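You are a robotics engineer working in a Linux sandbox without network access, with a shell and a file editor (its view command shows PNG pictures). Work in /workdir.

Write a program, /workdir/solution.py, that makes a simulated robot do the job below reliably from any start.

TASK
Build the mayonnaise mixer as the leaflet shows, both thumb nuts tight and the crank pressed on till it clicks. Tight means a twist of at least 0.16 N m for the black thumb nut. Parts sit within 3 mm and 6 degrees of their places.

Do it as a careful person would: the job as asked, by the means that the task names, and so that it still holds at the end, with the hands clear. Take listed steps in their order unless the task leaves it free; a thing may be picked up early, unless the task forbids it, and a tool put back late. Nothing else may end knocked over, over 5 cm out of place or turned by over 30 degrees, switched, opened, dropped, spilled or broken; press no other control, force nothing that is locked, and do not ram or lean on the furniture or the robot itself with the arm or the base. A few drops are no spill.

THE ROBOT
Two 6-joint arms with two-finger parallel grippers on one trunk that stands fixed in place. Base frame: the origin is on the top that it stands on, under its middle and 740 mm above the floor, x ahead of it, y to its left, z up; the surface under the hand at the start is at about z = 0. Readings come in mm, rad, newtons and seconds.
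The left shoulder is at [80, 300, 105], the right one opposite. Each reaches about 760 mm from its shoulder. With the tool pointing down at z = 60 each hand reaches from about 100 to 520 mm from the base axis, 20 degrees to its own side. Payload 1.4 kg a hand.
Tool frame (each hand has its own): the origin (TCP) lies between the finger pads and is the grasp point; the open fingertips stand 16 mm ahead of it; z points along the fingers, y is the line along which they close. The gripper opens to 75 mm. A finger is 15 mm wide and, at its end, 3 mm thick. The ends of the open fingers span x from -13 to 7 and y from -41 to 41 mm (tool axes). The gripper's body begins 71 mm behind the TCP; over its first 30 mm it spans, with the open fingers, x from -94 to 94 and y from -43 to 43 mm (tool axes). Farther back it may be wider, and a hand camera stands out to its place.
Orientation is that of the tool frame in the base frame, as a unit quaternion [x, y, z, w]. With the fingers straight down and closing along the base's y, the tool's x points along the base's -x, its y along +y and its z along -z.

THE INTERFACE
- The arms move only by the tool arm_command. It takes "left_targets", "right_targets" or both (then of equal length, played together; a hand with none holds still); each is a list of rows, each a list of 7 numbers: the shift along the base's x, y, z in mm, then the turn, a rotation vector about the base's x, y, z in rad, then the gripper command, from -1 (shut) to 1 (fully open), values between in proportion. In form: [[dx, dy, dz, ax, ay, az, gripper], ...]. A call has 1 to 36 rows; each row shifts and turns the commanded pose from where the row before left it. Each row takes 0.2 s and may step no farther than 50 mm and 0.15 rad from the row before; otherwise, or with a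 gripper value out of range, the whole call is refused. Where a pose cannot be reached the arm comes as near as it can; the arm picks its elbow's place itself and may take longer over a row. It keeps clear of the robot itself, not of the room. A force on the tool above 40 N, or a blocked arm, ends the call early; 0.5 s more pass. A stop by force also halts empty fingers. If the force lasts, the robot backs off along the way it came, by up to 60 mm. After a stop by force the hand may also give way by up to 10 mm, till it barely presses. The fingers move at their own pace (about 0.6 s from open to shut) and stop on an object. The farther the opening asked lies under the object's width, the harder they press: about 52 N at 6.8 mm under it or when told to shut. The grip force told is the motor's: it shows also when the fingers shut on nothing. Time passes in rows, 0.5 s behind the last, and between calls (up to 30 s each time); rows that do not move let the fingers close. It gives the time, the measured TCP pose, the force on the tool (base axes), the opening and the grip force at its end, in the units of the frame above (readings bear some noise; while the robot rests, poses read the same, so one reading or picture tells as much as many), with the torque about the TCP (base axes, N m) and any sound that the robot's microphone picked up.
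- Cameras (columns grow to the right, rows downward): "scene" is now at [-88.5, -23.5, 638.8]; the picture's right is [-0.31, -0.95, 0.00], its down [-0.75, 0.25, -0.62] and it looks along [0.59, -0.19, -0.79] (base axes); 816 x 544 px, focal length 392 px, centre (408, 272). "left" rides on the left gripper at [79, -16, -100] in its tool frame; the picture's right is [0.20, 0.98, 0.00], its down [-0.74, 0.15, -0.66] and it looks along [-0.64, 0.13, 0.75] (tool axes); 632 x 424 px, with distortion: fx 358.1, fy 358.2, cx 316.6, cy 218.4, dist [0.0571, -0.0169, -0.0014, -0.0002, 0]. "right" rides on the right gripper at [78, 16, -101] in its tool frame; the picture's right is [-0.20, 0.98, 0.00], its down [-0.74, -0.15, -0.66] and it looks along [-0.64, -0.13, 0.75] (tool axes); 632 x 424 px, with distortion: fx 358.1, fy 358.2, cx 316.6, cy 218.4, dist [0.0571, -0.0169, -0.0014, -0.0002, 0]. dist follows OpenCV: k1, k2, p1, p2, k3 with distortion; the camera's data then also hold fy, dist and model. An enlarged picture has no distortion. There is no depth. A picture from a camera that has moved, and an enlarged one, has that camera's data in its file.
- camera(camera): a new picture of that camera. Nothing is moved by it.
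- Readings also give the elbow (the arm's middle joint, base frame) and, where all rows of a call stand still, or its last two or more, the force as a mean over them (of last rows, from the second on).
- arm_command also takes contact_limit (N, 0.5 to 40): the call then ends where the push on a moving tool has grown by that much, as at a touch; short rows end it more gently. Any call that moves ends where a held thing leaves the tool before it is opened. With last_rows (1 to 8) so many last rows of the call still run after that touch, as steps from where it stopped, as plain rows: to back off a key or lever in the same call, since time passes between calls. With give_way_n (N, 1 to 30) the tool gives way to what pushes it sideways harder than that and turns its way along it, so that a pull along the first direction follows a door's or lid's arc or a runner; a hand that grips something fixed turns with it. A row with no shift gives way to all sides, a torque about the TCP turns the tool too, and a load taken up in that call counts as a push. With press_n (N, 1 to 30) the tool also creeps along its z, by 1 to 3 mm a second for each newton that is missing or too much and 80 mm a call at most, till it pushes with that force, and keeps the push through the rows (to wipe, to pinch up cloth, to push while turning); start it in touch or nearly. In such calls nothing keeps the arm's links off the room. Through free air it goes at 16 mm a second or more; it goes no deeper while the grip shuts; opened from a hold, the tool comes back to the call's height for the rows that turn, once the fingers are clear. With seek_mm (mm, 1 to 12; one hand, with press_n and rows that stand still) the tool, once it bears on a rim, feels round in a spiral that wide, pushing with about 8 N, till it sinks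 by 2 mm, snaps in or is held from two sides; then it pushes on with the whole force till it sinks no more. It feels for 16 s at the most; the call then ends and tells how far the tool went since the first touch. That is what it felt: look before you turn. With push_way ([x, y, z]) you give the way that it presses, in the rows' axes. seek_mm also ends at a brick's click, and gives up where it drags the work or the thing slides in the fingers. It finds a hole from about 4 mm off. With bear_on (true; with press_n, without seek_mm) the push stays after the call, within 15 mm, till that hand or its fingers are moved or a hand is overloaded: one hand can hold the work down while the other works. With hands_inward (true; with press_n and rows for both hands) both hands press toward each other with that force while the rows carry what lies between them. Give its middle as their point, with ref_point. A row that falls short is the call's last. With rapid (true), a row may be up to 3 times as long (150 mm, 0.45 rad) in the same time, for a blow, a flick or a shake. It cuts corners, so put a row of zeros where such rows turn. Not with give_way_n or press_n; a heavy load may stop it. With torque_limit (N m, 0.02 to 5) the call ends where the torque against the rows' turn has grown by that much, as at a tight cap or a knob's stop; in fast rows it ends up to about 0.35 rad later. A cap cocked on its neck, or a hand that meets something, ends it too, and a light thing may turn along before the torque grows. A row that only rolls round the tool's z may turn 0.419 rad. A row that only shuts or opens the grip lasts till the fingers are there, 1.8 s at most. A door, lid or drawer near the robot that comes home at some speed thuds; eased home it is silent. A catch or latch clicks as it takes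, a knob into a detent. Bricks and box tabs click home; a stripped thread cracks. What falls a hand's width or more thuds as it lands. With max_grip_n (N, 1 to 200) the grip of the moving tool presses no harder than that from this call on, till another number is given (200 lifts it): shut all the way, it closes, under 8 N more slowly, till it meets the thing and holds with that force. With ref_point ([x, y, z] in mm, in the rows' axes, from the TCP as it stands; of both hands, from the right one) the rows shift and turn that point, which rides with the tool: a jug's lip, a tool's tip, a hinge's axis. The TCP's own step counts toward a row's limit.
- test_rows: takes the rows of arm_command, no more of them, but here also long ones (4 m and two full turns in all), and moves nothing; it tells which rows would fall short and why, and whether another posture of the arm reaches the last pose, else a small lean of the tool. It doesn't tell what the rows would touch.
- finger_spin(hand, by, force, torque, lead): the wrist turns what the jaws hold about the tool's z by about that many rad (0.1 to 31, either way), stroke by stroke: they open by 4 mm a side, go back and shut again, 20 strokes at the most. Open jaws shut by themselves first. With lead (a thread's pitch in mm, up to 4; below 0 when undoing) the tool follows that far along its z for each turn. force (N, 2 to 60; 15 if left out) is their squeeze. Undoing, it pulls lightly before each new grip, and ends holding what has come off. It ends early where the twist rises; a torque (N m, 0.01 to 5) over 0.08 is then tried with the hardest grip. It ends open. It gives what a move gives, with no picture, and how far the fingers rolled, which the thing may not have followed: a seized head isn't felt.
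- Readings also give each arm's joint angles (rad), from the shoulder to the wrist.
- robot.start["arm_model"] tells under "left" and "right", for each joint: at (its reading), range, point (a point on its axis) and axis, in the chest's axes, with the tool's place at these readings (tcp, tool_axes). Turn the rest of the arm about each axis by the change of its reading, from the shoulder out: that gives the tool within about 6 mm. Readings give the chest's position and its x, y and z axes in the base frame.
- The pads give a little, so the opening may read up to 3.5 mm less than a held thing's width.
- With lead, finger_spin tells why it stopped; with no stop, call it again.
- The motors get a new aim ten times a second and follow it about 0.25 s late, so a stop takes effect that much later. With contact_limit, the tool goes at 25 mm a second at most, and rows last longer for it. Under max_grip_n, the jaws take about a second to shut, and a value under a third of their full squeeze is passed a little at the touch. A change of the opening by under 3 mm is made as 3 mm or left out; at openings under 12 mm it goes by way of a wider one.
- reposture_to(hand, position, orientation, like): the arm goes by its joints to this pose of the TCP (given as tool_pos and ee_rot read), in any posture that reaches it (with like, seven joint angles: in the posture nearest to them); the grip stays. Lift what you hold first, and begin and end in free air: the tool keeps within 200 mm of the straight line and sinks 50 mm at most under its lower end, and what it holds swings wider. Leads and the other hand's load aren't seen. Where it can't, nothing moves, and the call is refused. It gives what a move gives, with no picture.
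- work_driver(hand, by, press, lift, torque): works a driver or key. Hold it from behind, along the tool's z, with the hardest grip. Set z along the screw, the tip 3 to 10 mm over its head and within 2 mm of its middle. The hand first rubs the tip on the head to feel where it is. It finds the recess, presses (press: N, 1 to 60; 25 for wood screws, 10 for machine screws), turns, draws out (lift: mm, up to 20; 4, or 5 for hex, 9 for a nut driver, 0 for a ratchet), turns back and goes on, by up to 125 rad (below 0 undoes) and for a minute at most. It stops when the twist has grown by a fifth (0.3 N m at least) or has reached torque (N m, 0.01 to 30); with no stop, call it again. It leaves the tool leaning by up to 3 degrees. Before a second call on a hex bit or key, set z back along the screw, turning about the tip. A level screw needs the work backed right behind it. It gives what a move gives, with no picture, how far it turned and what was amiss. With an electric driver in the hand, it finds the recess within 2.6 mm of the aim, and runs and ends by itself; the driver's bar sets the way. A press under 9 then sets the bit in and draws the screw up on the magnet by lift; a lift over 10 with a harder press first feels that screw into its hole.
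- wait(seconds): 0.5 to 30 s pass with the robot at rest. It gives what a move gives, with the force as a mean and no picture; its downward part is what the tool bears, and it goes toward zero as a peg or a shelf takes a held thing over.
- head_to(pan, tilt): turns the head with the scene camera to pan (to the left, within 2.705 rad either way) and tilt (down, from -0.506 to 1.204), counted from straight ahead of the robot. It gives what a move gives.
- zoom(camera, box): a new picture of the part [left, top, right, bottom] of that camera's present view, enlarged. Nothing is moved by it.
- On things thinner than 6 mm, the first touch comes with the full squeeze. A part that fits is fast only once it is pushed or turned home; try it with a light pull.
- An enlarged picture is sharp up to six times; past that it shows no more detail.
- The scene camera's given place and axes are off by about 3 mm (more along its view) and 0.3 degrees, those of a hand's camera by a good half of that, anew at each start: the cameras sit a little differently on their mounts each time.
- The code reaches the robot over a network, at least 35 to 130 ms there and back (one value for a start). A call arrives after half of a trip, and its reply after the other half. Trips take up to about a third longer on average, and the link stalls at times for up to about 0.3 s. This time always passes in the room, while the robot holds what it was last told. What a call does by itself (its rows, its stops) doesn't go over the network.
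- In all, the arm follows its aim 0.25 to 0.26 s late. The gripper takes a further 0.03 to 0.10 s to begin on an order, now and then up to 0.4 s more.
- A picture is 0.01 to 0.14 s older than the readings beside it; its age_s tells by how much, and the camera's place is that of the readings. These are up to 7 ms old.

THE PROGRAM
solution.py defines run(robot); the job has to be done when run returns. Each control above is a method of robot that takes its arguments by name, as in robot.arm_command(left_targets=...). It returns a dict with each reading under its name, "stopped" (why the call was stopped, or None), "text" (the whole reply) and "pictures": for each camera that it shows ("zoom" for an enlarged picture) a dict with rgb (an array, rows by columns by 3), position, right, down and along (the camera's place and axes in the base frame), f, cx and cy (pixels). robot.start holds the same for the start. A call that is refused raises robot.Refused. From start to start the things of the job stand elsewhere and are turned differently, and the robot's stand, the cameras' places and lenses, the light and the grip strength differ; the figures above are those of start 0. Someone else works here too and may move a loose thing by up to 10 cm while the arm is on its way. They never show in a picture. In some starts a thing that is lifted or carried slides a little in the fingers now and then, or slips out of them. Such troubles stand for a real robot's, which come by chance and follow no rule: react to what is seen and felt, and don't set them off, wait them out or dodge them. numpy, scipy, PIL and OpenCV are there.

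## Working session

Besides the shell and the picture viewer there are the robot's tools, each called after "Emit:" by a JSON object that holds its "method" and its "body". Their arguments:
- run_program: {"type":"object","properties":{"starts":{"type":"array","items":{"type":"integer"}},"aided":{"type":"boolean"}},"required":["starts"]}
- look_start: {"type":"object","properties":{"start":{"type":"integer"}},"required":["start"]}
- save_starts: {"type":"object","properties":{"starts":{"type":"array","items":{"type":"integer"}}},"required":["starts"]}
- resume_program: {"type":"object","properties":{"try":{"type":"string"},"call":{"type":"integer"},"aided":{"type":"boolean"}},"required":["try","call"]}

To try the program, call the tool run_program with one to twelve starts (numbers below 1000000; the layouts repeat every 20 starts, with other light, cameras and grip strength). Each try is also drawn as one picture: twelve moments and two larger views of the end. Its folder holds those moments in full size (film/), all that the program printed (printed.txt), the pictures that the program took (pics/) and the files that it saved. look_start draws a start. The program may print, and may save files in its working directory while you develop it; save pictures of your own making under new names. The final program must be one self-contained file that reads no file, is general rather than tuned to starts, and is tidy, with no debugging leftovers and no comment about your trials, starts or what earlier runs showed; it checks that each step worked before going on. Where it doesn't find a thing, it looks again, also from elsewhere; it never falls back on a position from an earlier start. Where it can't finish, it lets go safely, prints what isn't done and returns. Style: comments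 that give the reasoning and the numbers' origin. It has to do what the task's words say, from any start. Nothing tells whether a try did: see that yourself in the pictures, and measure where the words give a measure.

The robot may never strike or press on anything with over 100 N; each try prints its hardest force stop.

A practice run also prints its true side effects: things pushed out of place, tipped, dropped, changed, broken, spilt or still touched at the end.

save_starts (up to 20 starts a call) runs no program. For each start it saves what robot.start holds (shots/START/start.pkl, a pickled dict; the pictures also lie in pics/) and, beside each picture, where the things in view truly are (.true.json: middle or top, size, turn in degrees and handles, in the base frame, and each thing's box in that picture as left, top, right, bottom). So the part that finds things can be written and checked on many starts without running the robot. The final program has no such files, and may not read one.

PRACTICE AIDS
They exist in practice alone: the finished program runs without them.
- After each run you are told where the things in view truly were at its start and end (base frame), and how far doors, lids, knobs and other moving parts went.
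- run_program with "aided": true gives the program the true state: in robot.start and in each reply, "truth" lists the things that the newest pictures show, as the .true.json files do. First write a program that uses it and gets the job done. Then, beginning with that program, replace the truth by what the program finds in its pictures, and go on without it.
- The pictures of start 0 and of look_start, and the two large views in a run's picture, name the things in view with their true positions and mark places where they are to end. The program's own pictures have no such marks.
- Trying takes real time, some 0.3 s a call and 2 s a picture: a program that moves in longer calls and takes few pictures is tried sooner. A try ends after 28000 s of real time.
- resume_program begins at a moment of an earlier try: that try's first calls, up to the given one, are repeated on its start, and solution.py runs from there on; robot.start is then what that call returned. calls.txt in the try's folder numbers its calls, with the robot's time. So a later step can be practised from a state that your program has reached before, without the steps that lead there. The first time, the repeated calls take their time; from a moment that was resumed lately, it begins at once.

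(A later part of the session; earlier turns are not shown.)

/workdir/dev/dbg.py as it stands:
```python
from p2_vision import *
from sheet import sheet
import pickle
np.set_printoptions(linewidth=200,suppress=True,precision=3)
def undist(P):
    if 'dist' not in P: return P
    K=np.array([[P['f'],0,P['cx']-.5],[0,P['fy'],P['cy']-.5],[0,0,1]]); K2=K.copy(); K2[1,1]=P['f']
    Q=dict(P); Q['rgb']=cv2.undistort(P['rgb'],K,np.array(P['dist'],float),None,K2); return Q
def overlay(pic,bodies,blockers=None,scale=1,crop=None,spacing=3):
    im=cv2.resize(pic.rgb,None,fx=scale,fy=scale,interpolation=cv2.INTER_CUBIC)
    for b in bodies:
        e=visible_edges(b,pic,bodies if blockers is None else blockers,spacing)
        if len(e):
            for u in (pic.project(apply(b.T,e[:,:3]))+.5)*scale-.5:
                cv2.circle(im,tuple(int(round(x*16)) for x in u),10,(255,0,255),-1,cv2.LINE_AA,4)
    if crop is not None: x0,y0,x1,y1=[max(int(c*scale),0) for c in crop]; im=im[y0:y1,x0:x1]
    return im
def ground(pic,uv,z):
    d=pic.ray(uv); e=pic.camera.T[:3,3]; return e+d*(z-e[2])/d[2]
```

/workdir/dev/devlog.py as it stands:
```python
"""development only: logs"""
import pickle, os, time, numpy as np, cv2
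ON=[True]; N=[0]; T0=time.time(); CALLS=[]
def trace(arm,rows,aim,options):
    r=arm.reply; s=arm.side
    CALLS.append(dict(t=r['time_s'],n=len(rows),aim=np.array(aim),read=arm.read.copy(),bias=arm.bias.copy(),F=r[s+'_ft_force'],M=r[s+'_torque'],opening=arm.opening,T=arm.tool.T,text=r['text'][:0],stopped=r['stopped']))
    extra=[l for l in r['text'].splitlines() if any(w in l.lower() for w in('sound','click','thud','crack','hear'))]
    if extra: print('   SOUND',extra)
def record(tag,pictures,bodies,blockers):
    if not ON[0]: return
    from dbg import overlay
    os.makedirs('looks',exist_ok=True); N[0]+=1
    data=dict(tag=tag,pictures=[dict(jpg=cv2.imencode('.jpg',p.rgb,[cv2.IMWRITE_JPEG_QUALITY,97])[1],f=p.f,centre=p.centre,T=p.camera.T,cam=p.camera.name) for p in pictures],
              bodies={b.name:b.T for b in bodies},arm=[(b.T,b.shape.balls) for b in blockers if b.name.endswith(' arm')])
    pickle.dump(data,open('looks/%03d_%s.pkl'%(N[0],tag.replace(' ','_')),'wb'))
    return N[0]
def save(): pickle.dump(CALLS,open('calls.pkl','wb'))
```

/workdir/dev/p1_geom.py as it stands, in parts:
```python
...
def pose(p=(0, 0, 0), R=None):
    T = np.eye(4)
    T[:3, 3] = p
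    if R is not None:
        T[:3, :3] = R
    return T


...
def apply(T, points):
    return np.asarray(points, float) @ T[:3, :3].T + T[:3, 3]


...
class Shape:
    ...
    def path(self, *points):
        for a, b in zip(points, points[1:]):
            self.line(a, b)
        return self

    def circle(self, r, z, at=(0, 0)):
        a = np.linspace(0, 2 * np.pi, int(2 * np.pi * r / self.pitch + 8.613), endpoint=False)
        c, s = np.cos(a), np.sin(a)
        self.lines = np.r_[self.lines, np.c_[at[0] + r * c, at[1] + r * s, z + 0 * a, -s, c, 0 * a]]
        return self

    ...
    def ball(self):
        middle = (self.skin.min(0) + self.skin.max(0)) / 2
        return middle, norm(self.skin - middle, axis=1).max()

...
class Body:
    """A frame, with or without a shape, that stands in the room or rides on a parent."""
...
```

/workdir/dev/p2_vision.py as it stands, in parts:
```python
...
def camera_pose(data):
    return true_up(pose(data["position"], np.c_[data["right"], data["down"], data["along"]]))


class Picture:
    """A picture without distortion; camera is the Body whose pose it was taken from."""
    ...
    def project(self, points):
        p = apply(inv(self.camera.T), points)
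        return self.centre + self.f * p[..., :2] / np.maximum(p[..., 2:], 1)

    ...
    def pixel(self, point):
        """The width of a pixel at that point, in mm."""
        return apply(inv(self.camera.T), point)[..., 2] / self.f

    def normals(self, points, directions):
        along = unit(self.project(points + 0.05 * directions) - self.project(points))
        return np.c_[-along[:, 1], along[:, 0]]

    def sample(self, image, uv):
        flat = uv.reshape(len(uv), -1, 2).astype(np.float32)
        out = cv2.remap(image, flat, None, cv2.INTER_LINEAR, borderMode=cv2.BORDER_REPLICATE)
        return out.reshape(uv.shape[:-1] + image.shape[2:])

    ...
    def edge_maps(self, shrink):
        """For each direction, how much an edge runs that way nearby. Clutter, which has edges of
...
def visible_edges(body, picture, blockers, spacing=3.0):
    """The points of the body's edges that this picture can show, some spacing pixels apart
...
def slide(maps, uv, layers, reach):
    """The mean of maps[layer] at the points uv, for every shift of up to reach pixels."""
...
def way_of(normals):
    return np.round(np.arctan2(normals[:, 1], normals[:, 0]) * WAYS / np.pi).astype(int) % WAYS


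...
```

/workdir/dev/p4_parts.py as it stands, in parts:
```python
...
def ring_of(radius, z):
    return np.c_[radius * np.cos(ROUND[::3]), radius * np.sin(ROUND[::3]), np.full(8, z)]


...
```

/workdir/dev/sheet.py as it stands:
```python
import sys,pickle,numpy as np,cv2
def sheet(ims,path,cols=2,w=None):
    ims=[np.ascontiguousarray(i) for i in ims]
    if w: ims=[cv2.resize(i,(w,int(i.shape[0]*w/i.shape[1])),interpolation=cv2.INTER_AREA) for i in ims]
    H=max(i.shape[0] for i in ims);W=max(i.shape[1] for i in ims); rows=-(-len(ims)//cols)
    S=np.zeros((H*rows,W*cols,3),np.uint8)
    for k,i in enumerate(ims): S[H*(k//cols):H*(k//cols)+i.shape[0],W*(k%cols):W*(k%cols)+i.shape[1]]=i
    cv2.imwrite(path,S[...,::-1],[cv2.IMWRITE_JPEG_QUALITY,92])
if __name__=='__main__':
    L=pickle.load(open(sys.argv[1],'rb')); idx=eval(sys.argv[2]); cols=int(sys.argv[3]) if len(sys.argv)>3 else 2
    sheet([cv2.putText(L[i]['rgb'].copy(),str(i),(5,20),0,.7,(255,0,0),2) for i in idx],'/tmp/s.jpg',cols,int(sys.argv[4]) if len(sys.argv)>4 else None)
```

```bash
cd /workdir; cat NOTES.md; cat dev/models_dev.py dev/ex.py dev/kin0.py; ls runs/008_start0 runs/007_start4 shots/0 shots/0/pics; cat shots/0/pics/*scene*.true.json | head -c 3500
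```

```text
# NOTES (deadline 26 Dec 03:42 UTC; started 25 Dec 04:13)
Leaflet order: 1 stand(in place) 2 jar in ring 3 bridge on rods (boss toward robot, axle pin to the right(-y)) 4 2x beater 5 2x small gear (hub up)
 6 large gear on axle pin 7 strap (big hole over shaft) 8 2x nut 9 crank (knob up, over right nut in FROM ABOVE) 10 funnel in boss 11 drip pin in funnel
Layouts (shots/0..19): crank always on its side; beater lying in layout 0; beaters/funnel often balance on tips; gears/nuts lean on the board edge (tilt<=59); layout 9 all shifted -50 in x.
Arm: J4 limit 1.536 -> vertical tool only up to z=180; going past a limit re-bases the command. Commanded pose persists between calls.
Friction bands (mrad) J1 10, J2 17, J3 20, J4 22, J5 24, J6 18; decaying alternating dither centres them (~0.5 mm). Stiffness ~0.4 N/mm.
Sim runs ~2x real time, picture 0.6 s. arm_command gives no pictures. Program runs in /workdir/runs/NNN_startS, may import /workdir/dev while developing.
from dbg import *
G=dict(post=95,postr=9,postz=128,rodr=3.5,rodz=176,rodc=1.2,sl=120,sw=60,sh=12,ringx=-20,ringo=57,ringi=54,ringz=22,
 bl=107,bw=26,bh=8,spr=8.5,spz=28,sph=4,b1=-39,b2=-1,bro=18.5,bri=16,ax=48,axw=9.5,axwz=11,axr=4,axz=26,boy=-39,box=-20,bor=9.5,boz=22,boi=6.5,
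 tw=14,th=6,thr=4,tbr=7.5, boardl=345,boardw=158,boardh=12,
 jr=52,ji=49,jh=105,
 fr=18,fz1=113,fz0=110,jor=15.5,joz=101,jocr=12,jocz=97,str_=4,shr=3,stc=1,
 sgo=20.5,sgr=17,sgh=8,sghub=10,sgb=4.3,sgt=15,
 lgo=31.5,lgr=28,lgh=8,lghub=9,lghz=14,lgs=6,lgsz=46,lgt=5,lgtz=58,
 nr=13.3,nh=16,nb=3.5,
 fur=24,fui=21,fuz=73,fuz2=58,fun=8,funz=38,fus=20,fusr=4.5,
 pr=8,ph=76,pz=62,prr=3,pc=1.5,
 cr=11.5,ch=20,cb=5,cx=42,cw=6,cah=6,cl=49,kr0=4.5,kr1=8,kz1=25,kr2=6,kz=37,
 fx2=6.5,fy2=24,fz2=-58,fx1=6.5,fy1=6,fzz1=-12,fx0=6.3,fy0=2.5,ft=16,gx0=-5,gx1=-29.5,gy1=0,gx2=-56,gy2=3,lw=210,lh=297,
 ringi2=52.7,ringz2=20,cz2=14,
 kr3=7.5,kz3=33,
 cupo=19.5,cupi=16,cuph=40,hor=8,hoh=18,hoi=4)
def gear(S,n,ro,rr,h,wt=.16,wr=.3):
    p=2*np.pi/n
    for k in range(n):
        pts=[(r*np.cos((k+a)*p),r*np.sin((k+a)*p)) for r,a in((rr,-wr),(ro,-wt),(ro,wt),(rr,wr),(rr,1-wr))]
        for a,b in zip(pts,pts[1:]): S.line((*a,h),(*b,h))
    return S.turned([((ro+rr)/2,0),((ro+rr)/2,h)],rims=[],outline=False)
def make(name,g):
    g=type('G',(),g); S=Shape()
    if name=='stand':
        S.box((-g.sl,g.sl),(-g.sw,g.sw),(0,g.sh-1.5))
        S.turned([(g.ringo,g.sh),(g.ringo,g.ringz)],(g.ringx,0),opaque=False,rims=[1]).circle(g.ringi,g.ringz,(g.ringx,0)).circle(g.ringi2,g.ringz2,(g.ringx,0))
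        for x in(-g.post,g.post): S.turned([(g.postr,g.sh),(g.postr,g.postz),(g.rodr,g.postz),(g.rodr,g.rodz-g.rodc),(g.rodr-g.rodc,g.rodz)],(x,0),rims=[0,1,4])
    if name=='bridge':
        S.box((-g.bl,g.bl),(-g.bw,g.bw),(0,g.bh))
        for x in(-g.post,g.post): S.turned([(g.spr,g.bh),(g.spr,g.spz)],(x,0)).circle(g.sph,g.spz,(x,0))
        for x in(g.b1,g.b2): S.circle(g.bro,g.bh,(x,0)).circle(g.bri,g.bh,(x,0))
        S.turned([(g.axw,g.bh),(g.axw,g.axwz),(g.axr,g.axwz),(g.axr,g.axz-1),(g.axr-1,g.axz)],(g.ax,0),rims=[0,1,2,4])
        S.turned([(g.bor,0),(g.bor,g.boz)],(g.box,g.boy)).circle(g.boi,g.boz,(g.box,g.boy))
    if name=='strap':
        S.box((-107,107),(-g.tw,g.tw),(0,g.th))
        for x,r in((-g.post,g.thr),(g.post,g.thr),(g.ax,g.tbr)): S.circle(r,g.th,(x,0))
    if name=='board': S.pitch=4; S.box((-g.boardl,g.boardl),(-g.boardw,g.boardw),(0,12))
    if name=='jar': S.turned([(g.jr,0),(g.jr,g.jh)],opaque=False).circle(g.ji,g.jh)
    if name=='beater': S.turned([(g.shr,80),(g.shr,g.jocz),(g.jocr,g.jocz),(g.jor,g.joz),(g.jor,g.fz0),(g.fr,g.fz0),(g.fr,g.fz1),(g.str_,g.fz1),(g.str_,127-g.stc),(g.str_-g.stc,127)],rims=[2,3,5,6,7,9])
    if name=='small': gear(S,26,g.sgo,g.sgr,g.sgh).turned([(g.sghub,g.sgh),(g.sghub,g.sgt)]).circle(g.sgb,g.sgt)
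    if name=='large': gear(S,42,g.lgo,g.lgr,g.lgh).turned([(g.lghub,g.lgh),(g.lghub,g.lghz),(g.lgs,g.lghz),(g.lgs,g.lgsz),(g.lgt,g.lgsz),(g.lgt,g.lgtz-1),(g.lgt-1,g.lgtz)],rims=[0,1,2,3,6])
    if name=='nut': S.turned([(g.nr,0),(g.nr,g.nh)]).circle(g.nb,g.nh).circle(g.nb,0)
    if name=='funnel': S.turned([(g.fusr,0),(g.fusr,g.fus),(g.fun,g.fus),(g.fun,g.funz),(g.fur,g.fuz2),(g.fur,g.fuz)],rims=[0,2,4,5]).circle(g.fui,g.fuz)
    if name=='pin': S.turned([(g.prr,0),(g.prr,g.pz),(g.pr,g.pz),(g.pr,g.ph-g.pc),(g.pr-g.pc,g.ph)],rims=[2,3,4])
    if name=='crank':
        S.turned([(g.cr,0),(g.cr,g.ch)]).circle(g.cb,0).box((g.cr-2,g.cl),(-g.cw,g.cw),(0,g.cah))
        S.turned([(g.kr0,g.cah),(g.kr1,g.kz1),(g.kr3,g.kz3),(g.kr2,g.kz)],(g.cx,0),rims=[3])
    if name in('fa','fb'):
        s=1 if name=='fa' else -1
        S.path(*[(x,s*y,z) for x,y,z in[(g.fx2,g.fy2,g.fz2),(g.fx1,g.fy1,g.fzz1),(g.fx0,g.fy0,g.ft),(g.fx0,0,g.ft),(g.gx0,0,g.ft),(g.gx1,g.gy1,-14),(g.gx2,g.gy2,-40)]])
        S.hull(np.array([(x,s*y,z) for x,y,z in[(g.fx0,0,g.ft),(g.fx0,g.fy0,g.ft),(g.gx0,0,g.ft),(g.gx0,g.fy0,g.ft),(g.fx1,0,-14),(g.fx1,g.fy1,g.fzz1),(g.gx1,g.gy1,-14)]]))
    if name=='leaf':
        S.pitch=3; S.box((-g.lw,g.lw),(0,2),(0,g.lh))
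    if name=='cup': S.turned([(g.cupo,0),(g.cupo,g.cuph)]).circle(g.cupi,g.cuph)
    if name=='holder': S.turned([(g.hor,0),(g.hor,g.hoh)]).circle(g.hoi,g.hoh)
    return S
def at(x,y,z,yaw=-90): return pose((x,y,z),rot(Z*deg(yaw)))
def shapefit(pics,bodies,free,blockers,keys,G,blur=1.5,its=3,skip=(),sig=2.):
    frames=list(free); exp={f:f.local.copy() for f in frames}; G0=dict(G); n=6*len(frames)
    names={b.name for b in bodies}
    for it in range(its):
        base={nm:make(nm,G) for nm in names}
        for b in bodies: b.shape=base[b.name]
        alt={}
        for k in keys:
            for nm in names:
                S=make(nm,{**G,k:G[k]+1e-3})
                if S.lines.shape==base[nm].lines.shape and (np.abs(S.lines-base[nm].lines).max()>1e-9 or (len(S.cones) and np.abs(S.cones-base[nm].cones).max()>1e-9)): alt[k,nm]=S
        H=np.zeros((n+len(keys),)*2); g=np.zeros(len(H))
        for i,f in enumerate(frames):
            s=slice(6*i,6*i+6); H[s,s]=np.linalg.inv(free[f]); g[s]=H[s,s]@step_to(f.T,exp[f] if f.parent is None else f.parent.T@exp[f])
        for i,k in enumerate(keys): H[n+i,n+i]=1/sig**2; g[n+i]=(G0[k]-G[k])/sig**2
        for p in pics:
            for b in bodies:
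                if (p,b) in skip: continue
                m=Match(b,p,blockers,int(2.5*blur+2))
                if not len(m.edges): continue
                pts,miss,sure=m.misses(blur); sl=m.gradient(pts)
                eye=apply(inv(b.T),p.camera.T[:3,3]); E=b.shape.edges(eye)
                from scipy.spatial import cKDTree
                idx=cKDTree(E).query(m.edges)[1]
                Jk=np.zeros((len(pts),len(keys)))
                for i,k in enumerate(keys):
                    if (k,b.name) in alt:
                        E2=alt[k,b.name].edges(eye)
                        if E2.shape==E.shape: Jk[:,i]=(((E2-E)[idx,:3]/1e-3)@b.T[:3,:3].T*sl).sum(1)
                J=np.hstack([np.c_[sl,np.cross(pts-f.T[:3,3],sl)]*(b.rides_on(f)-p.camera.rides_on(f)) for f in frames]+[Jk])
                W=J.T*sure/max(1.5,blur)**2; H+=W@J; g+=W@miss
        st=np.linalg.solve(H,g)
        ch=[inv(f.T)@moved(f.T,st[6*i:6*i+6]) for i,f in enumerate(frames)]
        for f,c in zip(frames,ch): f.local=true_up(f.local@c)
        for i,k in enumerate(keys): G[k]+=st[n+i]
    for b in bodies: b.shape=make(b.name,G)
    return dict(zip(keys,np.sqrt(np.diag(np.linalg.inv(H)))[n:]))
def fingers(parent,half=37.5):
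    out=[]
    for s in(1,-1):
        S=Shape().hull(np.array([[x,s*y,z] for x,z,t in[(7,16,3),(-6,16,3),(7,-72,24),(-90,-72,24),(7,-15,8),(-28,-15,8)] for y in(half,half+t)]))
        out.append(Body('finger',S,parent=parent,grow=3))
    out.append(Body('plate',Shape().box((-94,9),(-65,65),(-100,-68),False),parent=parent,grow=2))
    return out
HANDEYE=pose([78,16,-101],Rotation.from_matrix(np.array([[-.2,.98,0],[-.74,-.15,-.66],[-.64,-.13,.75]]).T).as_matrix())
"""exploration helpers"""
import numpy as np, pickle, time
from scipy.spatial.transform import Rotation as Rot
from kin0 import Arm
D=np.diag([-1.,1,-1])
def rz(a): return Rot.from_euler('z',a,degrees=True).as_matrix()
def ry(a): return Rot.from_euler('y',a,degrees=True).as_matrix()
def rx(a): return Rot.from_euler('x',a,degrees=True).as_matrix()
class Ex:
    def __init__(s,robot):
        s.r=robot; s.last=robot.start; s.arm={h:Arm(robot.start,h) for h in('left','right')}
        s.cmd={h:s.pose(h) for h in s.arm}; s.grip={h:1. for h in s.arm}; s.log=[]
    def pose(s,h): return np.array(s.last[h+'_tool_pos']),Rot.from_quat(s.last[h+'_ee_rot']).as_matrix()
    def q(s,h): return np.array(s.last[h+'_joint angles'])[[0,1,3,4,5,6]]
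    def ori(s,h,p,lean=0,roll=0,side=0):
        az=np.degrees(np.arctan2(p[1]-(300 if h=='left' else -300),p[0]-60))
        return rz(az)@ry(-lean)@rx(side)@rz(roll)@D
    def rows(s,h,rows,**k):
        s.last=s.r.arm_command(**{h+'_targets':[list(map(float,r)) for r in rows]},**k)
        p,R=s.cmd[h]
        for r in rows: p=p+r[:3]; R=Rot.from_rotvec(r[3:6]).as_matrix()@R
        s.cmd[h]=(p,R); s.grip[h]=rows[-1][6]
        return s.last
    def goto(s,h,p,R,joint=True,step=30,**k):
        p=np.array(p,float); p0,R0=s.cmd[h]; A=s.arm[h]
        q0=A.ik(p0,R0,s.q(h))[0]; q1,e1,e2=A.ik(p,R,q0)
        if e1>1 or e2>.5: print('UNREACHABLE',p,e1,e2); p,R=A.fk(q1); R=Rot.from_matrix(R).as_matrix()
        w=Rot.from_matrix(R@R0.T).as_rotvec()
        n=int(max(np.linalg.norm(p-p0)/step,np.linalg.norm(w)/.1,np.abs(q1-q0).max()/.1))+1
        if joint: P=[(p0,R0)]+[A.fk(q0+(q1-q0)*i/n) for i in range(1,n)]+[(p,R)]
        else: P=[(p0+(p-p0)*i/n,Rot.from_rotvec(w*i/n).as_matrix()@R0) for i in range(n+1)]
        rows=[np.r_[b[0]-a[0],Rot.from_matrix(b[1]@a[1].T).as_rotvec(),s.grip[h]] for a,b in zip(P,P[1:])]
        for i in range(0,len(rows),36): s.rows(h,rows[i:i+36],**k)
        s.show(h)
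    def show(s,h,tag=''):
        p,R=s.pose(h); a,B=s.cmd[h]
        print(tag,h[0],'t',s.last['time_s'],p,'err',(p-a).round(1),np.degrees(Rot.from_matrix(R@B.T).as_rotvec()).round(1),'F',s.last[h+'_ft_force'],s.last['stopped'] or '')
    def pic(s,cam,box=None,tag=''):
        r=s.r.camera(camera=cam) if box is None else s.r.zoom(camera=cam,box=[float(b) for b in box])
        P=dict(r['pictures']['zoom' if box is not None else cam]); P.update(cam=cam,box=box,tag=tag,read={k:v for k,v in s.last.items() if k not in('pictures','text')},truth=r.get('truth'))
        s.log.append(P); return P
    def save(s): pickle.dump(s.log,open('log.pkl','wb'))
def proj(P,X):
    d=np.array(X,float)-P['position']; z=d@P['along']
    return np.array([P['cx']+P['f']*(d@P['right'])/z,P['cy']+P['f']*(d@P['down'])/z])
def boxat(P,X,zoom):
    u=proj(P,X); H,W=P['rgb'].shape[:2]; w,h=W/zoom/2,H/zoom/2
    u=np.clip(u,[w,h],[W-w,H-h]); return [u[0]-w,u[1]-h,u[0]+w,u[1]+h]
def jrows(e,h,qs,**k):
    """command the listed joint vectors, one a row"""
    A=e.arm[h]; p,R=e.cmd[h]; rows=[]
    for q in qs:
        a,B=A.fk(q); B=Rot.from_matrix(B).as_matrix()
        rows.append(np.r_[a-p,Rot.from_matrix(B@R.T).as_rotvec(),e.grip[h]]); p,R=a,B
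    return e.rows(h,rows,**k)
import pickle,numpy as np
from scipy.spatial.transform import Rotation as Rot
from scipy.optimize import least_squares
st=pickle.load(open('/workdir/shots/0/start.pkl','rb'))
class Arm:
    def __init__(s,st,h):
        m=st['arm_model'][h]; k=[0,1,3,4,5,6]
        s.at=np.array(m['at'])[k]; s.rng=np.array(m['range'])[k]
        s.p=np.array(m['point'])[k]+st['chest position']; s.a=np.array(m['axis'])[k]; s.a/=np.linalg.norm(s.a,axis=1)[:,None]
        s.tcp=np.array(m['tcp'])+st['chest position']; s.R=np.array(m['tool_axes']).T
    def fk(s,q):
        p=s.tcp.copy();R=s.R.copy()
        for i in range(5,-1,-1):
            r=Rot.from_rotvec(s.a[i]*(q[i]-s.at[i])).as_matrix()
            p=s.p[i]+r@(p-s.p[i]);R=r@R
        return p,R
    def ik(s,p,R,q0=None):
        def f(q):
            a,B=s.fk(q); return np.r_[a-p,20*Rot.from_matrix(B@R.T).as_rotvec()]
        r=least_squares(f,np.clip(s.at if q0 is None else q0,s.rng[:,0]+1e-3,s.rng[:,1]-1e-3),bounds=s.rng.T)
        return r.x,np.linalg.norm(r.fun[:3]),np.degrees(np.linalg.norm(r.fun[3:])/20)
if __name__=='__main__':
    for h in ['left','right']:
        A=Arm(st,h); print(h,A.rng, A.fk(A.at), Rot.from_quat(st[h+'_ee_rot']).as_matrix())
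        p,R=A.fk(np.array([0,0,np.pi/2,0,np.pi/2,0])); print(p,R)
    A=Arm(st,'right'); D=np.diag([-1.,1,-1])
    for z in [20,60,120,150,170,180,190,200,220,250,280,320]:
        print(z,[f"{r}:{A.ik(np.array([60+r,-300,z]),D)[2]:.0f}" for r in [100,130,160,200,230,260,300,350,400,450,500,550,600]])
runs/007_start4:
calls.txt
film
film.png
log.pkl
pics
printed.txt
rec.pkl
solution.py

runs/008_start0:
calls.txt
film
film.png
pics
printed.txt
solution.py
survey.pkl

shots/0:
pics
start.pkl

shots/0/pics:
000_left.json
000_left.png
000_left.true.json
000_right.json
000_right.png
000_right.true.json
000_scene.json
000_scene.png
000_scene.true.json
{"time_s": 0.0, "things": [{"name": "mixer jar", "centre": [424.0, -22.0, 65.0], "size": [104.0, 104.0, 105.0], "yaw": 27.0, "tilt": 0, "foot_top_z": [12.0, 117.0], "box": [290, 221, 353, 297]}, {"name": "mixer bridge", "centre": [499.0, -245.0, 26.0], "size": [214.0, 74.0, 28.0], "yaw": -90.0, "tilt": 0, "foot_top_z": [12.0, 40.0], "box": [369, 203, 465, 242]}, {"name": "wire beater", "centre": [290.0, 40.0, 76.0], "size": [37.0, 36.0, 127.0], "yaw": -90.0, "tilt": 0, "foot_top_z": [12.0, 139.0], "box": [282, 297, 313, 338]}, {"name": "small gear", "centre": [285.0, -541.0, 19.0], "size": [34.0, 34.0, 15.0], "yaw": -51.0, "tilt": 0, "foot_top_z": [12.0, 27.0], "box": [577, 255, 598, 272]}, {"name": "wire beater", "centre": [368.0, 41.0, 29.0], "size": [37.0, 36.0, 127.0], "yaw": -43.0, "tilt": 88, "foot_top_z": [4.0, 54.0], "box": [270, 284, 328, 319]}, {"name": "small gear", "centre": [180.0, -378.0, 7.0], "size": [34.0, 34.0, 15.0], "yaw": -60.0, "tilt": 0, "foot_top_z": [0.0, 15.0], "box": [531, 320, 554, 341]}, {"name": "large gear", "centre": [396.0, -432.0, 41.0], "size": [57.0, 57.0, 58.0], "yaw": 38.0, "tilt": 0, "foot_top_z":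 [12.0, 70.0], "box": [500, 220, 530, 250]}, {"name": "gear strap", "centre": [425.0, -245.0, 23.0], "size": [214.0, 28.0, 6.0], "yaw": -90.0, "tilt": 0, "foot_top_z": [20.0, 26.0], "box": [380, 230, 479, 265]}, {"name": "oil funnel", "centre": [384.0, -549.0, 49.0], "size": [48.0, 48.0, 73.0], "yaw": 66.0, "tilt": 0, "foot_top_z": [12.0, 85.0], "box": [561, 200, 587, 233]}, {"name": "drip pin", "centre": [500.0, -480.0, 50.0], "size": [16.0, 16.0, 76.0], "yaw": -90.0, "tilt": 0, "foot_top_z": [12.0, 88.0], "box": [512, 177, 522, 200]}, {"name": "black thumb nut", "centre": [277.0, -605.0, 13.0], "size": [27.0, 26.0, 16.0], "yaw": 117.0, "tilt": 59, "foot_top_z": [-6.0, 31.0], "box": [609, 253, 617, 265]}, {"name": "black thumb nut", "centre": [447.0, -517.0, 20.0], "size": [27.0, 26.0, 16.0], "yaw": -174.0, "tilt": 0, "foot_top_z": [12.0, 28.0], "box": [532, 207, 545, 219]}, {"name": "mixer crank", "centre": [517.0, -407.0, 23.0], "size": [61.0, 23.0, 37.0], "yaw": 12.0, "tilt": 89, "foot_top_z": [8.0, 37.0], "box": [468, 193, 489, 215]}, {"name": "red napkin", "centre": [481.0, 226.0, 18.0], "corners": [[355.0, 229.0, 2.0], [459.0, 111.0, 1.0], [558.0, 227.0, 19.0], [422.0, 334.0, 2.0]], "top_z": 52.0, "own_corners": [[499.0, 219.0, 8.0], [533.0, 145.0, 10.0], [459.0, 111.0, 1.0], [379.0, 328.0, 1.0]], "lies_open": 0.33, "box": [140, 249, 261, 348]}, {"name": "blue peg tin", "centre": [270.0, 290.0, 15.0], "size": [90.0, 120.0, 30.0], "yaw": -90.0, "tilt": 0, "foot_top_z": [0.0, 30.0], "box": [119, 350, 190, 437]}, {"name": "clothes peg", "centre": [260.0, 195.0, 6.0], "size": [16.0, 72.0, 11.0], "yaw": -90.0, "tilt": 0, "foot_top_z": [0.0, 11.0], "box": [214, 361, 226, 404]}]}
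```

View /workdir/start0/pics/000_scene.png

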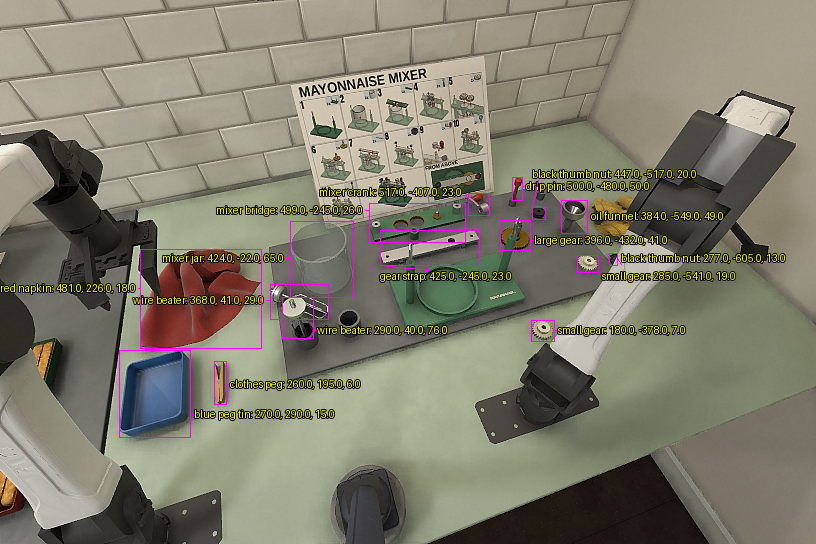

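```bash
cd /workdir; cat > /tmp/lay.py <<'E'
import json,glob
for s in range(20):
    T={}
    for f in glob.glob(f'shots/{s}/pics/*.true.json'):
        for t in json.load(open(f))['things']:
            if 'size' in t: T[(t['name'],tuple(t['centre']))]=t
    o=[]
    for (n,c),t in sorted(T.items()):
        k={'mixer jar':'J','wire beater':'B','small gear':'s','large gear':'L','oil funnel':'F','black thumb nut':'n','mixer crank':'C','drip pin':'p'}.get(n)
        if k and not(k=='p' and abs(c[0]-500)<2): o.append(f"{k}{c[0]:.0f},{c[1]:.0f},{c[2]:.0f}"+(f"/{t['tilt']}" if t['tilt']>3 else '')+(f"y{t['yaw']:.0f}" if k=='C' else ''))
    print(s,' '.join(o))
E
python3 /tmp/lay.py
```

```text
0 n277,-605,13/59 n447,-517,20 L396,-432,41 C517,-407,23/89y12 J424,-22,65 F384,-549,49 s180,-378,7 s285,-541,19 B290,40,76 B368,41,29/88
1 n264,-528,20 n330,-520,20 L350,-440,41 C435,-423,23/89y157 J530,31,65 F446,-522,49 s208,-450,13/22 s270,-415,19 B369,5,76 B412,-95,76
2 n277,-500,20 n423,-398,20 L356,-462,41 C488,-416,23/89y53 J469,35,65 F446,-539,49 s198,-398,7 s325,-603,15/33 B290,-40,76 B340,35,76
3 n207,-458,8 n410,-451,20 L497,-410,41 C339,-489,23/89y-76 J424,21,65 F435,-518,49 s193,-406,7 s271,-445,19 B290,40,76 B485,-96,76
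4 n247,-447,20 n400,-527,20 L364,-429,41 C477,-416,23/89y-140 J420,11,65 F484,-552,49 s200,-383,7 s301,-489,19 B290,-40,76 B290,40,76
5 n287,-562,20 n335,-555,20 L341,-420,41 C444,-446,23/89y-99 J403,-22,65 F412,-564,49 s218,-424,16/38 s270,-485,19 B290,-40,76 B290,40,76
6 n321,-503,20 n384,-513,20 L350,-440,41 C493,-380,23/89y-161 J488,-14,65 F532,-561,49 s205,-452,7 s306,-602,16/37 B290,-40,76 B354,15,76
7 n271,-434,20 n512,-432,20 L349,-461,41 C445,-493,23/89y42 J455,0,65 F515,-540,49 s193,-459,7 s294,-558,19 B351,-86,76 B351,-17,76
8 n283,-589,20 n377,-536,20 L378,-450,41 C494,-399,23/89y-133 J414,45,65 F445,-540,49 s219,-410,16/40 s305,-483,19 B290,40,76 B322,-29,76
9 n236,-555,20 n379,-551,20 p450,-480,50 L300,-440,41 C382,-476,23/89y37 J426,17,65 F454,-394,49 s202,-473,19 B276,-13,76 B352,-98,76
10 n270,-555,20 n529,-554,20 L350,-440,41 C430,-539,23/89y-106 J463,20,65 F468,-400,49 s185,-385,7 s204,-464,7 B290,40,76 B350,-54,76
11 n250,-563,20 n442,-532,20 L336,-421,41 C420,-450,23/89y93 J417,19,65 F332,-518,49 s194,-407,7 s318,-601,16/39 B290,40,76 B471,-101,76
12 n216,-404,13/59 n362,-405,20 L366,-485,41 C424,-391,23/89y-161 J488,15,65 F500,-555,49 s270,-415,19 s281,-517,19 B293,-5,76 B360,-76,76
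13 n270,-555,20 n475,-386,20 L348,-499,41 C438,-450,23/89y-109 J455,0,65 F470,-543,49 s174,-436,7 s257,-464,19 B345,54,76 B354,-20,76
14 n258,-604,12/56 n328,-501,20 L350,-440,41 C444,-408,23/89y-113 J440,23,65 F406,-556,49 s200,-450,7 s279,-539,19 B290,-40,76 B323,21,76
15 n272,-604,12/57 n337,-522,20 L393,-435,41 C404,-514,23/89y-20 J415,-4,65 F513,-557,49 s211,-424,14/25 s264,-541,19 B290,-40,76 B290,40,76
16 n256,-606,11/25 n352,-534,20 L346,-469,41 C503,-406,23/89y52 J412,11,65 F455,-543,49 s179,-409,7 s250,-450,19 B290,-40,76 B290,40,76
17 n191,-422,8 n334,-524,20 L409,-430,41 C413,-513,23/89y86 J403,-42,65 F500,-555,49 s247,-429,19 s258,-518,19 B290,-40,76 B290,40,76
18 n310,-572,20 n414,-561,20 L369,-454,41 C459,-453,23/89y75 J520,37,65 F500,-555,49 s204,-447,7 s279,-465,19 B290,-40,76 B365,28,76
19 n277,-534,20 n335,-555,20 L355,-489,41 C456,-428,23/89y-35 J392,8,65 F442,-498,49 s183,-447,7 s239,-412,19 B290,40,76 B461,-83,76
```

```bash
cd /workdir; cat > /tmp/mos.py <<'E'
import sys; sys.path.insert(0,'/workdir/dev')
from dbg import *
def mosaic(tiles):
    f=tiles[0]['f']
    cs=np.array([[t['cx'],t['cy']] for t in tiles]); c=cs.max(0); size=np.ceil(c-cs.min(0)).astype(int)+tiles[0]['rgb'].shape[1::-1]
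    rgb=np.zeros((size[1],size[0],3),np.uint8)
    for t in tiles:
        M=np.array([[f/t['f'],0,c[0]-t['cx']*f/t['f']],[0,f/t['f'],c[1]-t['cy']*f/t['f']]])
        cv2.warpAffine(t['rgb'],M,tuple(size),rgb,cv2.INTER_LINEAR,cv2.BORDER_TRANSPARENT)
    return dict(tiles[0],rgb=rgb,cx=c[0],cy=c[1])
if __name__=='__main__':
    S=pickle.load(open('runs/008_start0/survey.pkl','rb')); M=mosaic(S['tiles']); print(M['rgb'].shape,[ (t['f'],t['cx'],t['cy']) for t in S['tiles']][:3])
    sheet([M['rgb']],'/tmp/s.jpg',1,1600)
E
python3 /tmp/mos.py
```

```text
(1727, 2011, 3) [(1637.3, 709.4, 928.5), (1637.3, 709.4, 534.4), (1637.3, 709.4, 140.3)]
```

View /tmp/s.jpg

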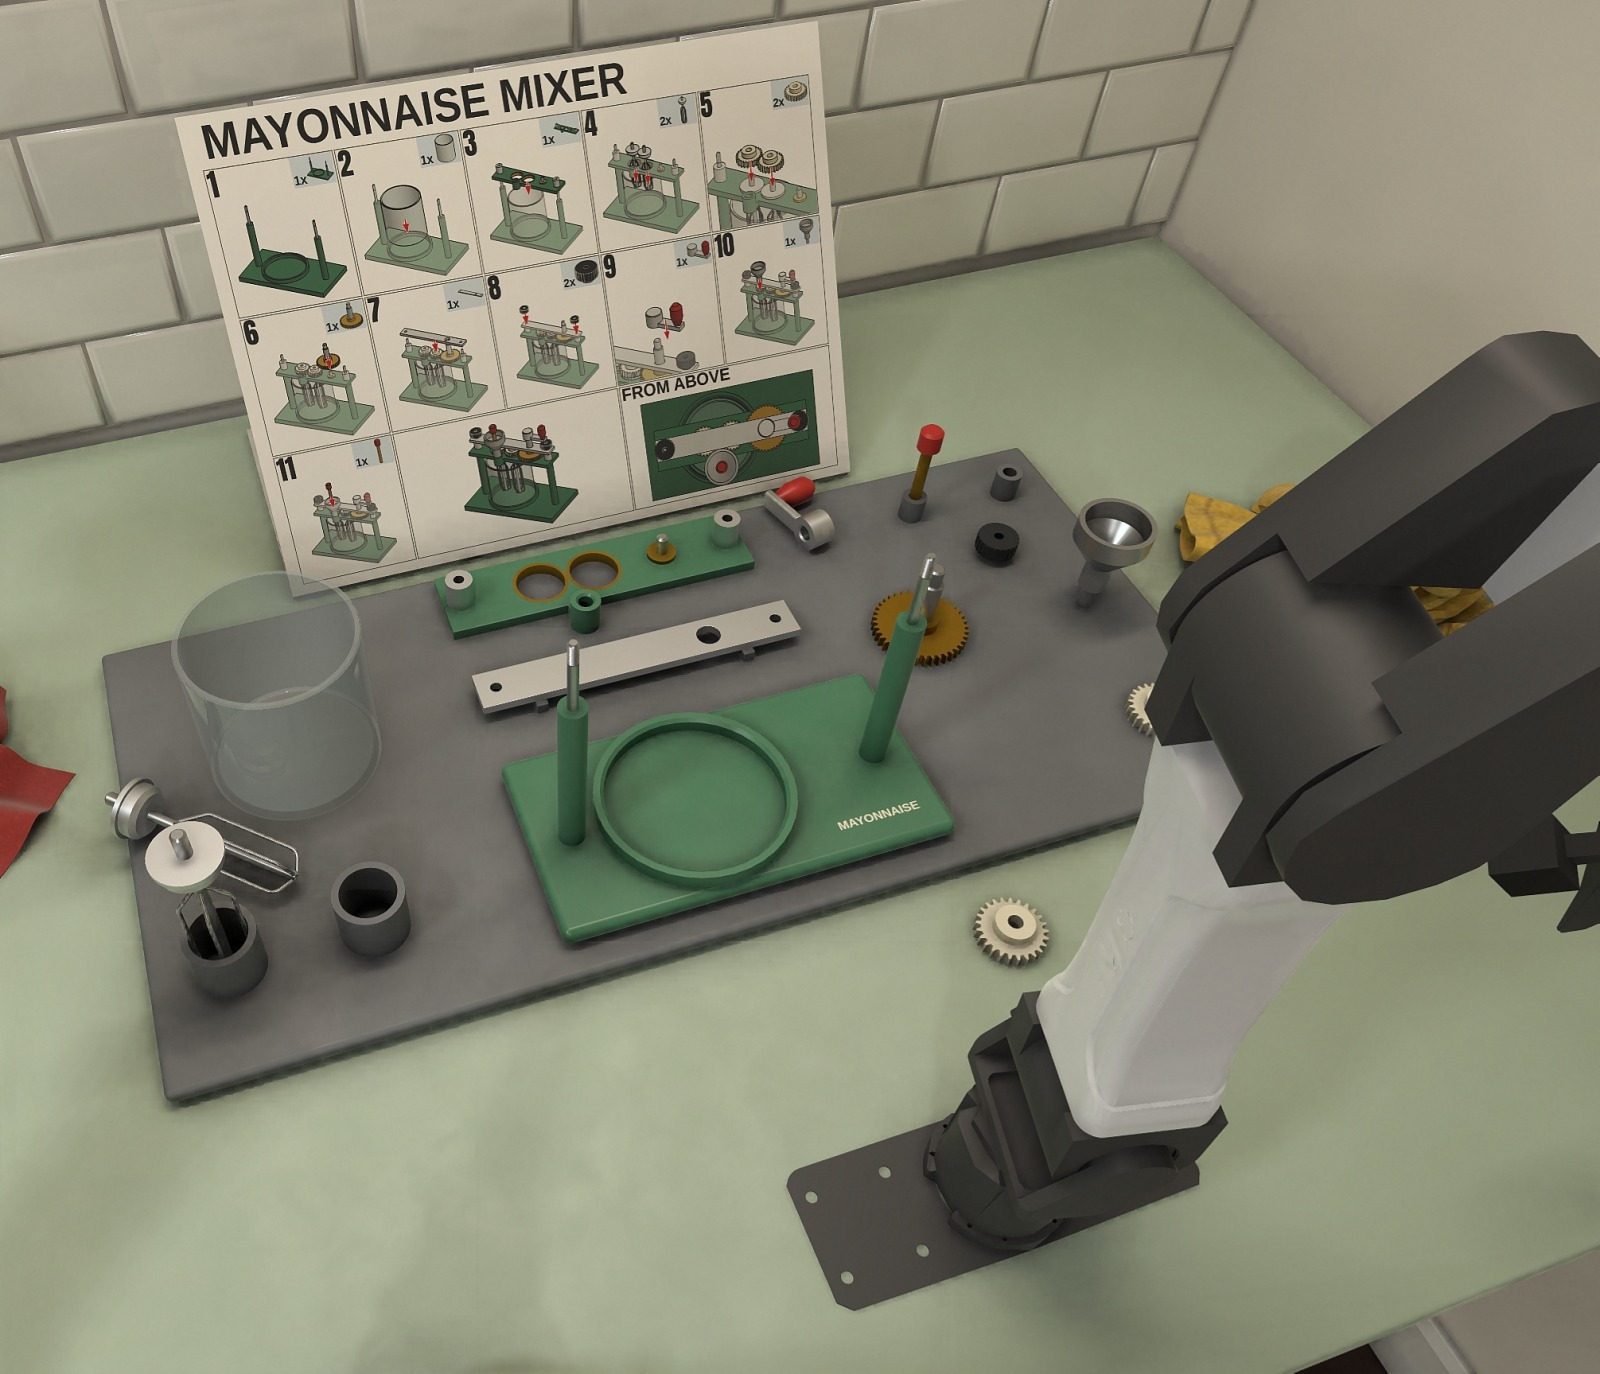

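```bash
cd /workdir; cat > /tmp/col.py <<'E'
import sys; sys.path.insert(0,'/workdir/dev'); sys.path.insert(0,'/tmp')
from dbg import *
from p4_parts import *
from mos import mosaic
import glob
from collections import defaultdict
O=defaultdict(list)
for f in sorted(glob.glob('runs/008*/survey.pkl')):
    S=pickle.load(open(f,'rb')); M=mosaic(S['tiles']); pic=Picture(M,Body('c',T=camera_pose(M)))
    g=np.array([(x,y,12) for x in range(240,490,10) for y in range(-580,60,10)]); grey=np.median(pic.sample(pic.log,pic.project(g)),0)
    print(f,grey)
    s=int(f.split('start')[1].split('/')[0])
    import json
    for t in json.load(open(f'shots/{s}/pics/000_scene.true.json'))['things']:
        if 'size' not in t: continue
        c=np.array(t['centre']); n=t['name']
        pts={'mixer bridge':[(11,y,-6) for y in(-60,-30,-70,70)],'gear strap':[(0,y,3) for y in(-70,-20,0,30,70)],'small gear':ring_of(13,0),'large gear':ring_of(21,-21),'black thumb nut':ring_of(7,2),'drip pin':[(0,0,30),(0,0,32)],'wire beater':ring_of(11,47)}.get(n)
        if pts is None: continue
        v=np.median(pic.sample(pic.log,pic.project(c+np.array(pts))),0)-grey
        O[n].append(np.r_[v.mean(),v[0]-v[1],v[1]-v[2]])
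    v=np.median(pic.sample(pic.log,pic.project(np.array([(150,y,0) for y in range(-200,0,20)]))),0)-grey; O['table'].append(np.r_[v.mean(),v[0]-v[1],v[1]-v[2]])
for n,v in O.items(): print(n); print(np.array(v).T.round(2))
E
python3 /tmp/col.py
```

```text
runs/008_start0/survey.pkl [4.82  4.837 4.746]
runs/008_start1/survey.pkl [4.845 4.814 4.682]
runs/008_start12/survey.pkl [4.82  4.763 4.665]
runs/008_start2/survey.pkl [4.919 4.894 4.775]
runs/008_start3/survey.pkl [4.749 4.766 4.659]
runs/008_start5/survey.pkl [4.986 4.972 4.873]
runs/008_start7/survey.pkl [4.73  4.829 4.769]
runs/008_start9/survey.pkl [4.829 4.784 4.652]
mixer bridge
[[-0.07 -0.07 -0.05 -0.09 -0.1  -0.06 -0.08 -0.06]
 [-0.29 -0.25 -0.3  -0.29 -0.27 -0.31 -0.29 -0.25]
 [ 0.18  0.18  0.19  0.19  0.17  0.2   0.18  0.18]]
wire beater
[[ 0.57 -0.04  0.52  0.49  0.54  0.66  0.51  0.68  0.6   0.31  0.59  0.65  0.56  0.58  0.58  0.69]
 [ 0.06  0.05  0.06  0.06  0.05  0.05  0.06  0.04  0.07  0.05  0.04  0.02  0.05  0.05  0.05  0.05]
 [-0.02 -0.04 -0.02 -0.02 -0.01 -0.01 -0.02 -0.02 -0.02 -0.03 -0.03 -0.05 -0.02 -0.02 -0.01 -0.02]]
small gear
[[-0.51  0.3   0.49  0.48  0.41 -0.1  -0.54  0.37  0.22  0.32  0.27  0.43  0.44  0.46  0.34]
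 [ 0.03  0.07  0.08  0.08  0.07  0.06  0.03  0.08  0.07  0.1   0.08  0.07  0.07  0.07  0.02]
 [-0.03  0.08  0.07  0.07  0.08  0.07 -0.03  0.08  0.08  0.04  0.07  0.07  0.06  0.07 -0.01]]
large gear
[[-0.28 -0.33 -0.35 -0.42 -0.33 -0.3  -0.33 -0.29]
 [ 0.22  0.29  0.24  0.26  0.24  0.29  0.27  0.29]
 [ 0.6   0.78  0.75  0.59  0.75  0.81  0.81  0.78]]
gear strap
[[ 0.47  0.5   0.47  0.48  0.5   0.48  0.49  0.54]
 [ 0.06  0.06  0.05  0.06  0.07  0.05  0.05  0.06]
 [-0.01 -0.01  0.   -0.   -0.01 -0.   -0.01 -0.  ]]
drip pin
[[-0.19 -0.2  -0.19  0.29 -0.18 -0.36 -0.18 -0.33]
 [ 0.96  0.8   0.95  0.11  0.95  0.93  0.91  0.84]
 [ 0.05 -0.02  0.06  0.08  0.05  0.02  0.04 -0.  ]]
black thumb nut
[[-0.37 -0.55 -0.76 -0.62 -0.75 -0.38 -0.51 -0.46  0.33 -0.49 -0.54 -0.54 -0.46 -0.52 -0.58 -0.64]
 [ 0.04  0.05  0.01  0.04 -0.01 -0.16  0.04  0.04  0.05  0.05  0.03  0.03  0.05  0.04  0.01  0.03]
 [-0.04 -0.03 -0.05 -0.06 -0.01  0.14 -0.03 -0.03 -0.03 -0.04 -0.03 -0.02 -0.03 -0.03 -0.02 -0.05]]
table
[[ 0.45  0.43  0.42  0.41  0.44  0.41  0.42  0.44]
 [-0.01 -0.01 -0.02 -0.01 -0.   -0.02 -0.02 -0.01]
 [ 0.06  0.06  0.07  0.06  0.06  0.06  0.06  0.06]]
```

```bash
cd /workdir; cat > dev/p6_find.py <<'E'
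from p5_arm import *  #DEV


# ------------------------------------------------------------------ finding things in a picture

# Each colour against the board's grey, on the log scale: brightness, red less green, green less blue.
TINTS = {"green": (-0.07, -0.28, 0.18), "brass": (-0.33, 0.26, 0.72), "red": (-0.2, 0.9, 0.03),
         "black": (-0.6, 0.03, -0.03), "cream": (0.35, 0.08, 0.07), "steel": (0.5, 0.05, -0.01)}
SURE = 0.5          # a thing is there if this share of its edges is found; clutter gives about 0.3


def likeness(colours, grey, tint):
    """How well (0..1) these colours go with the tint; strong colours may stray farther."""
    r, g, b = np.moveaxis(colours - grey, -1, 0)
    light, warm, yellow = TINTS[tint]
    spread = 0.06 + 0.3 * np.hypot(warm, yellow)
    return np.exp(-0.5 * (((r + g + b) / 3 - light) ** 2 / 0.3 ** 2
                          + ((r - g - warm) ** 2 + (g - b - yellow) ** 2) / spread ** 2))


def paste(tiles):
    """One picture of the enlarged parts of one view."""
    centres = np.array([(tile["cx"], tile["cy"]) for tile in tiles])
    centre = centres.max(0)
    size = np.ceil(centre - centres.min(0)).astype(int) + tiles[0]["rgb"].shape[1::-1]
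    rgb = np.zeros((size[1], size[0], 3), np.uint8)
    for tile, shift in zip(tiles, centre - centres):
        cv2.warpAffine(tile["rgb"], np.c_[np.eye(2), shift], tuple(size), rgb, cv2.INTER_LINEAR, cv2.BORDER_TRANSPARENT)
    return dict(tiles[0], rgb=rgb, cx=centre[0], cy=centre[1])


def middle_of(body):
    return apply(body.T, body.shape.ball()[0])


def lowest(shape, T):
    return apply(T, shape.skin)[:, 2].min()


def resting(shape, R, middle, level):
    """The pose with these axes whose middle is over that point and whose lowest point is at that level."""
    T = pose(np.r_[middle[:2], 0] - R @ shape.ball()[0], R)
    return pose(Z * (level - lowest(shape, T))) @ T


class Search:
    """Looks for things in one picture, leaving out the edges of those that are known already."""

    def __init__(self, picture, known, grey=None):
        self.picture, self.known, self.grey = picture, list(known), grey
        self.eye = picture.camera.T[:3, 3]
        self.unexplained = np.ones(picture.size[::-1], np.uint8)
        self.cache = {}
        for body in known:
            self.explain(body)

    def explain(self, body):
        if body not in self.known:
            self.known.append(body)
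        edges = visible_edges(body, self.picture, self.known, 1)
        for u, v in self.picture.project(apply(body.T, edges[:, :3])):
            cv2.circle(self.unexplained, (int(u), int(v)), 3, 0, -1)
        if body.name == "leaflet":
            cv2.fillConvexPoly(self.unexplained, cv2.convexHull(
                self.picture.project(apply(body.T, body.shape.skin)).astype(np.int32)), 0)
        self.cache = {key: maps for key, maps in self.cache.items() if key[1]}

    def maps(self, shrink, tint=None):
        if (shrink, tint) not in self.cache:
            edges = self.picture.edge_maps(shrink)
            small = [cv2.resize(image, edges.shape[:0:-1], interpolation=cv2.INTER_AREA)
                     for image in (self.picture.log, self.unexplained.astype(np.float32))]
            self.cache[shrink, tint] = likeness(small[0], self.grey, tint)[None] if tint else edges * small[1]
        return self.cache[shrink, tint]

    def coloured(self, point, reach, tint):
        """Is there any of that colour within reach (mm) of the point?"""
        u, v = self.picture.project(point) / 4
        r = reach / self.picture.pixel(point) / 4
        window = self.maps(4, tint)[0, max(int(v - r), 0):max(int(v + r), 0), max(int(u - r), 0):max(int(u + r), 0)]
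        return (window > 0.5).sum() > 8

    def shifted(self, shape, T, reach, grain, tint=None):
        """The best place for the shape within reach (mm) of T, at the same height, and its score.
        grain is about the size (mm) of the smallest detail that counts."""
        picture, probe = self.picture, Body("", shape, T)
        middle = middle_of(probe)
        shrink = int(np.clip(round(grain / picture.pixel(self.centre)), 1, 12))
        edges = visible_edges(probe, picture, [], 2.5 * shrink)
        if len(edges) < 12:
            return -1, T
        points, steps = apply(T, edges[:, :3]), int(reach / picture.pixel(middle) / shrink) + 1
        score = slide(self.maps(shrink), (picture.project(points) + 0.5) / shrink - 0.5,
                      way_of(picture.normals(points, edges[:, 3:] @ T[:3, :3].T)), steps)
        if tint:
            uv = (picture.project(apply(T, tint[1])) + 0.5) / shrink - 0.5
            score *= 0.3 + 0.7 * slide(self.maps(shrink, tint[0]), uv, np.zeros(len(uv), int), steps)
        v, u = np.unravel_index(score.argmax(), score.shape)
        ray = picture.ray(picture.project(middle) + shrink * (np.array([u, v]) - steps))
        return score[v, u], pose(self.eye + ray * (middle[2] - self.eye[2]) / ray[2] - middle) @ T
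E
echo
```

```text
(no output)
```

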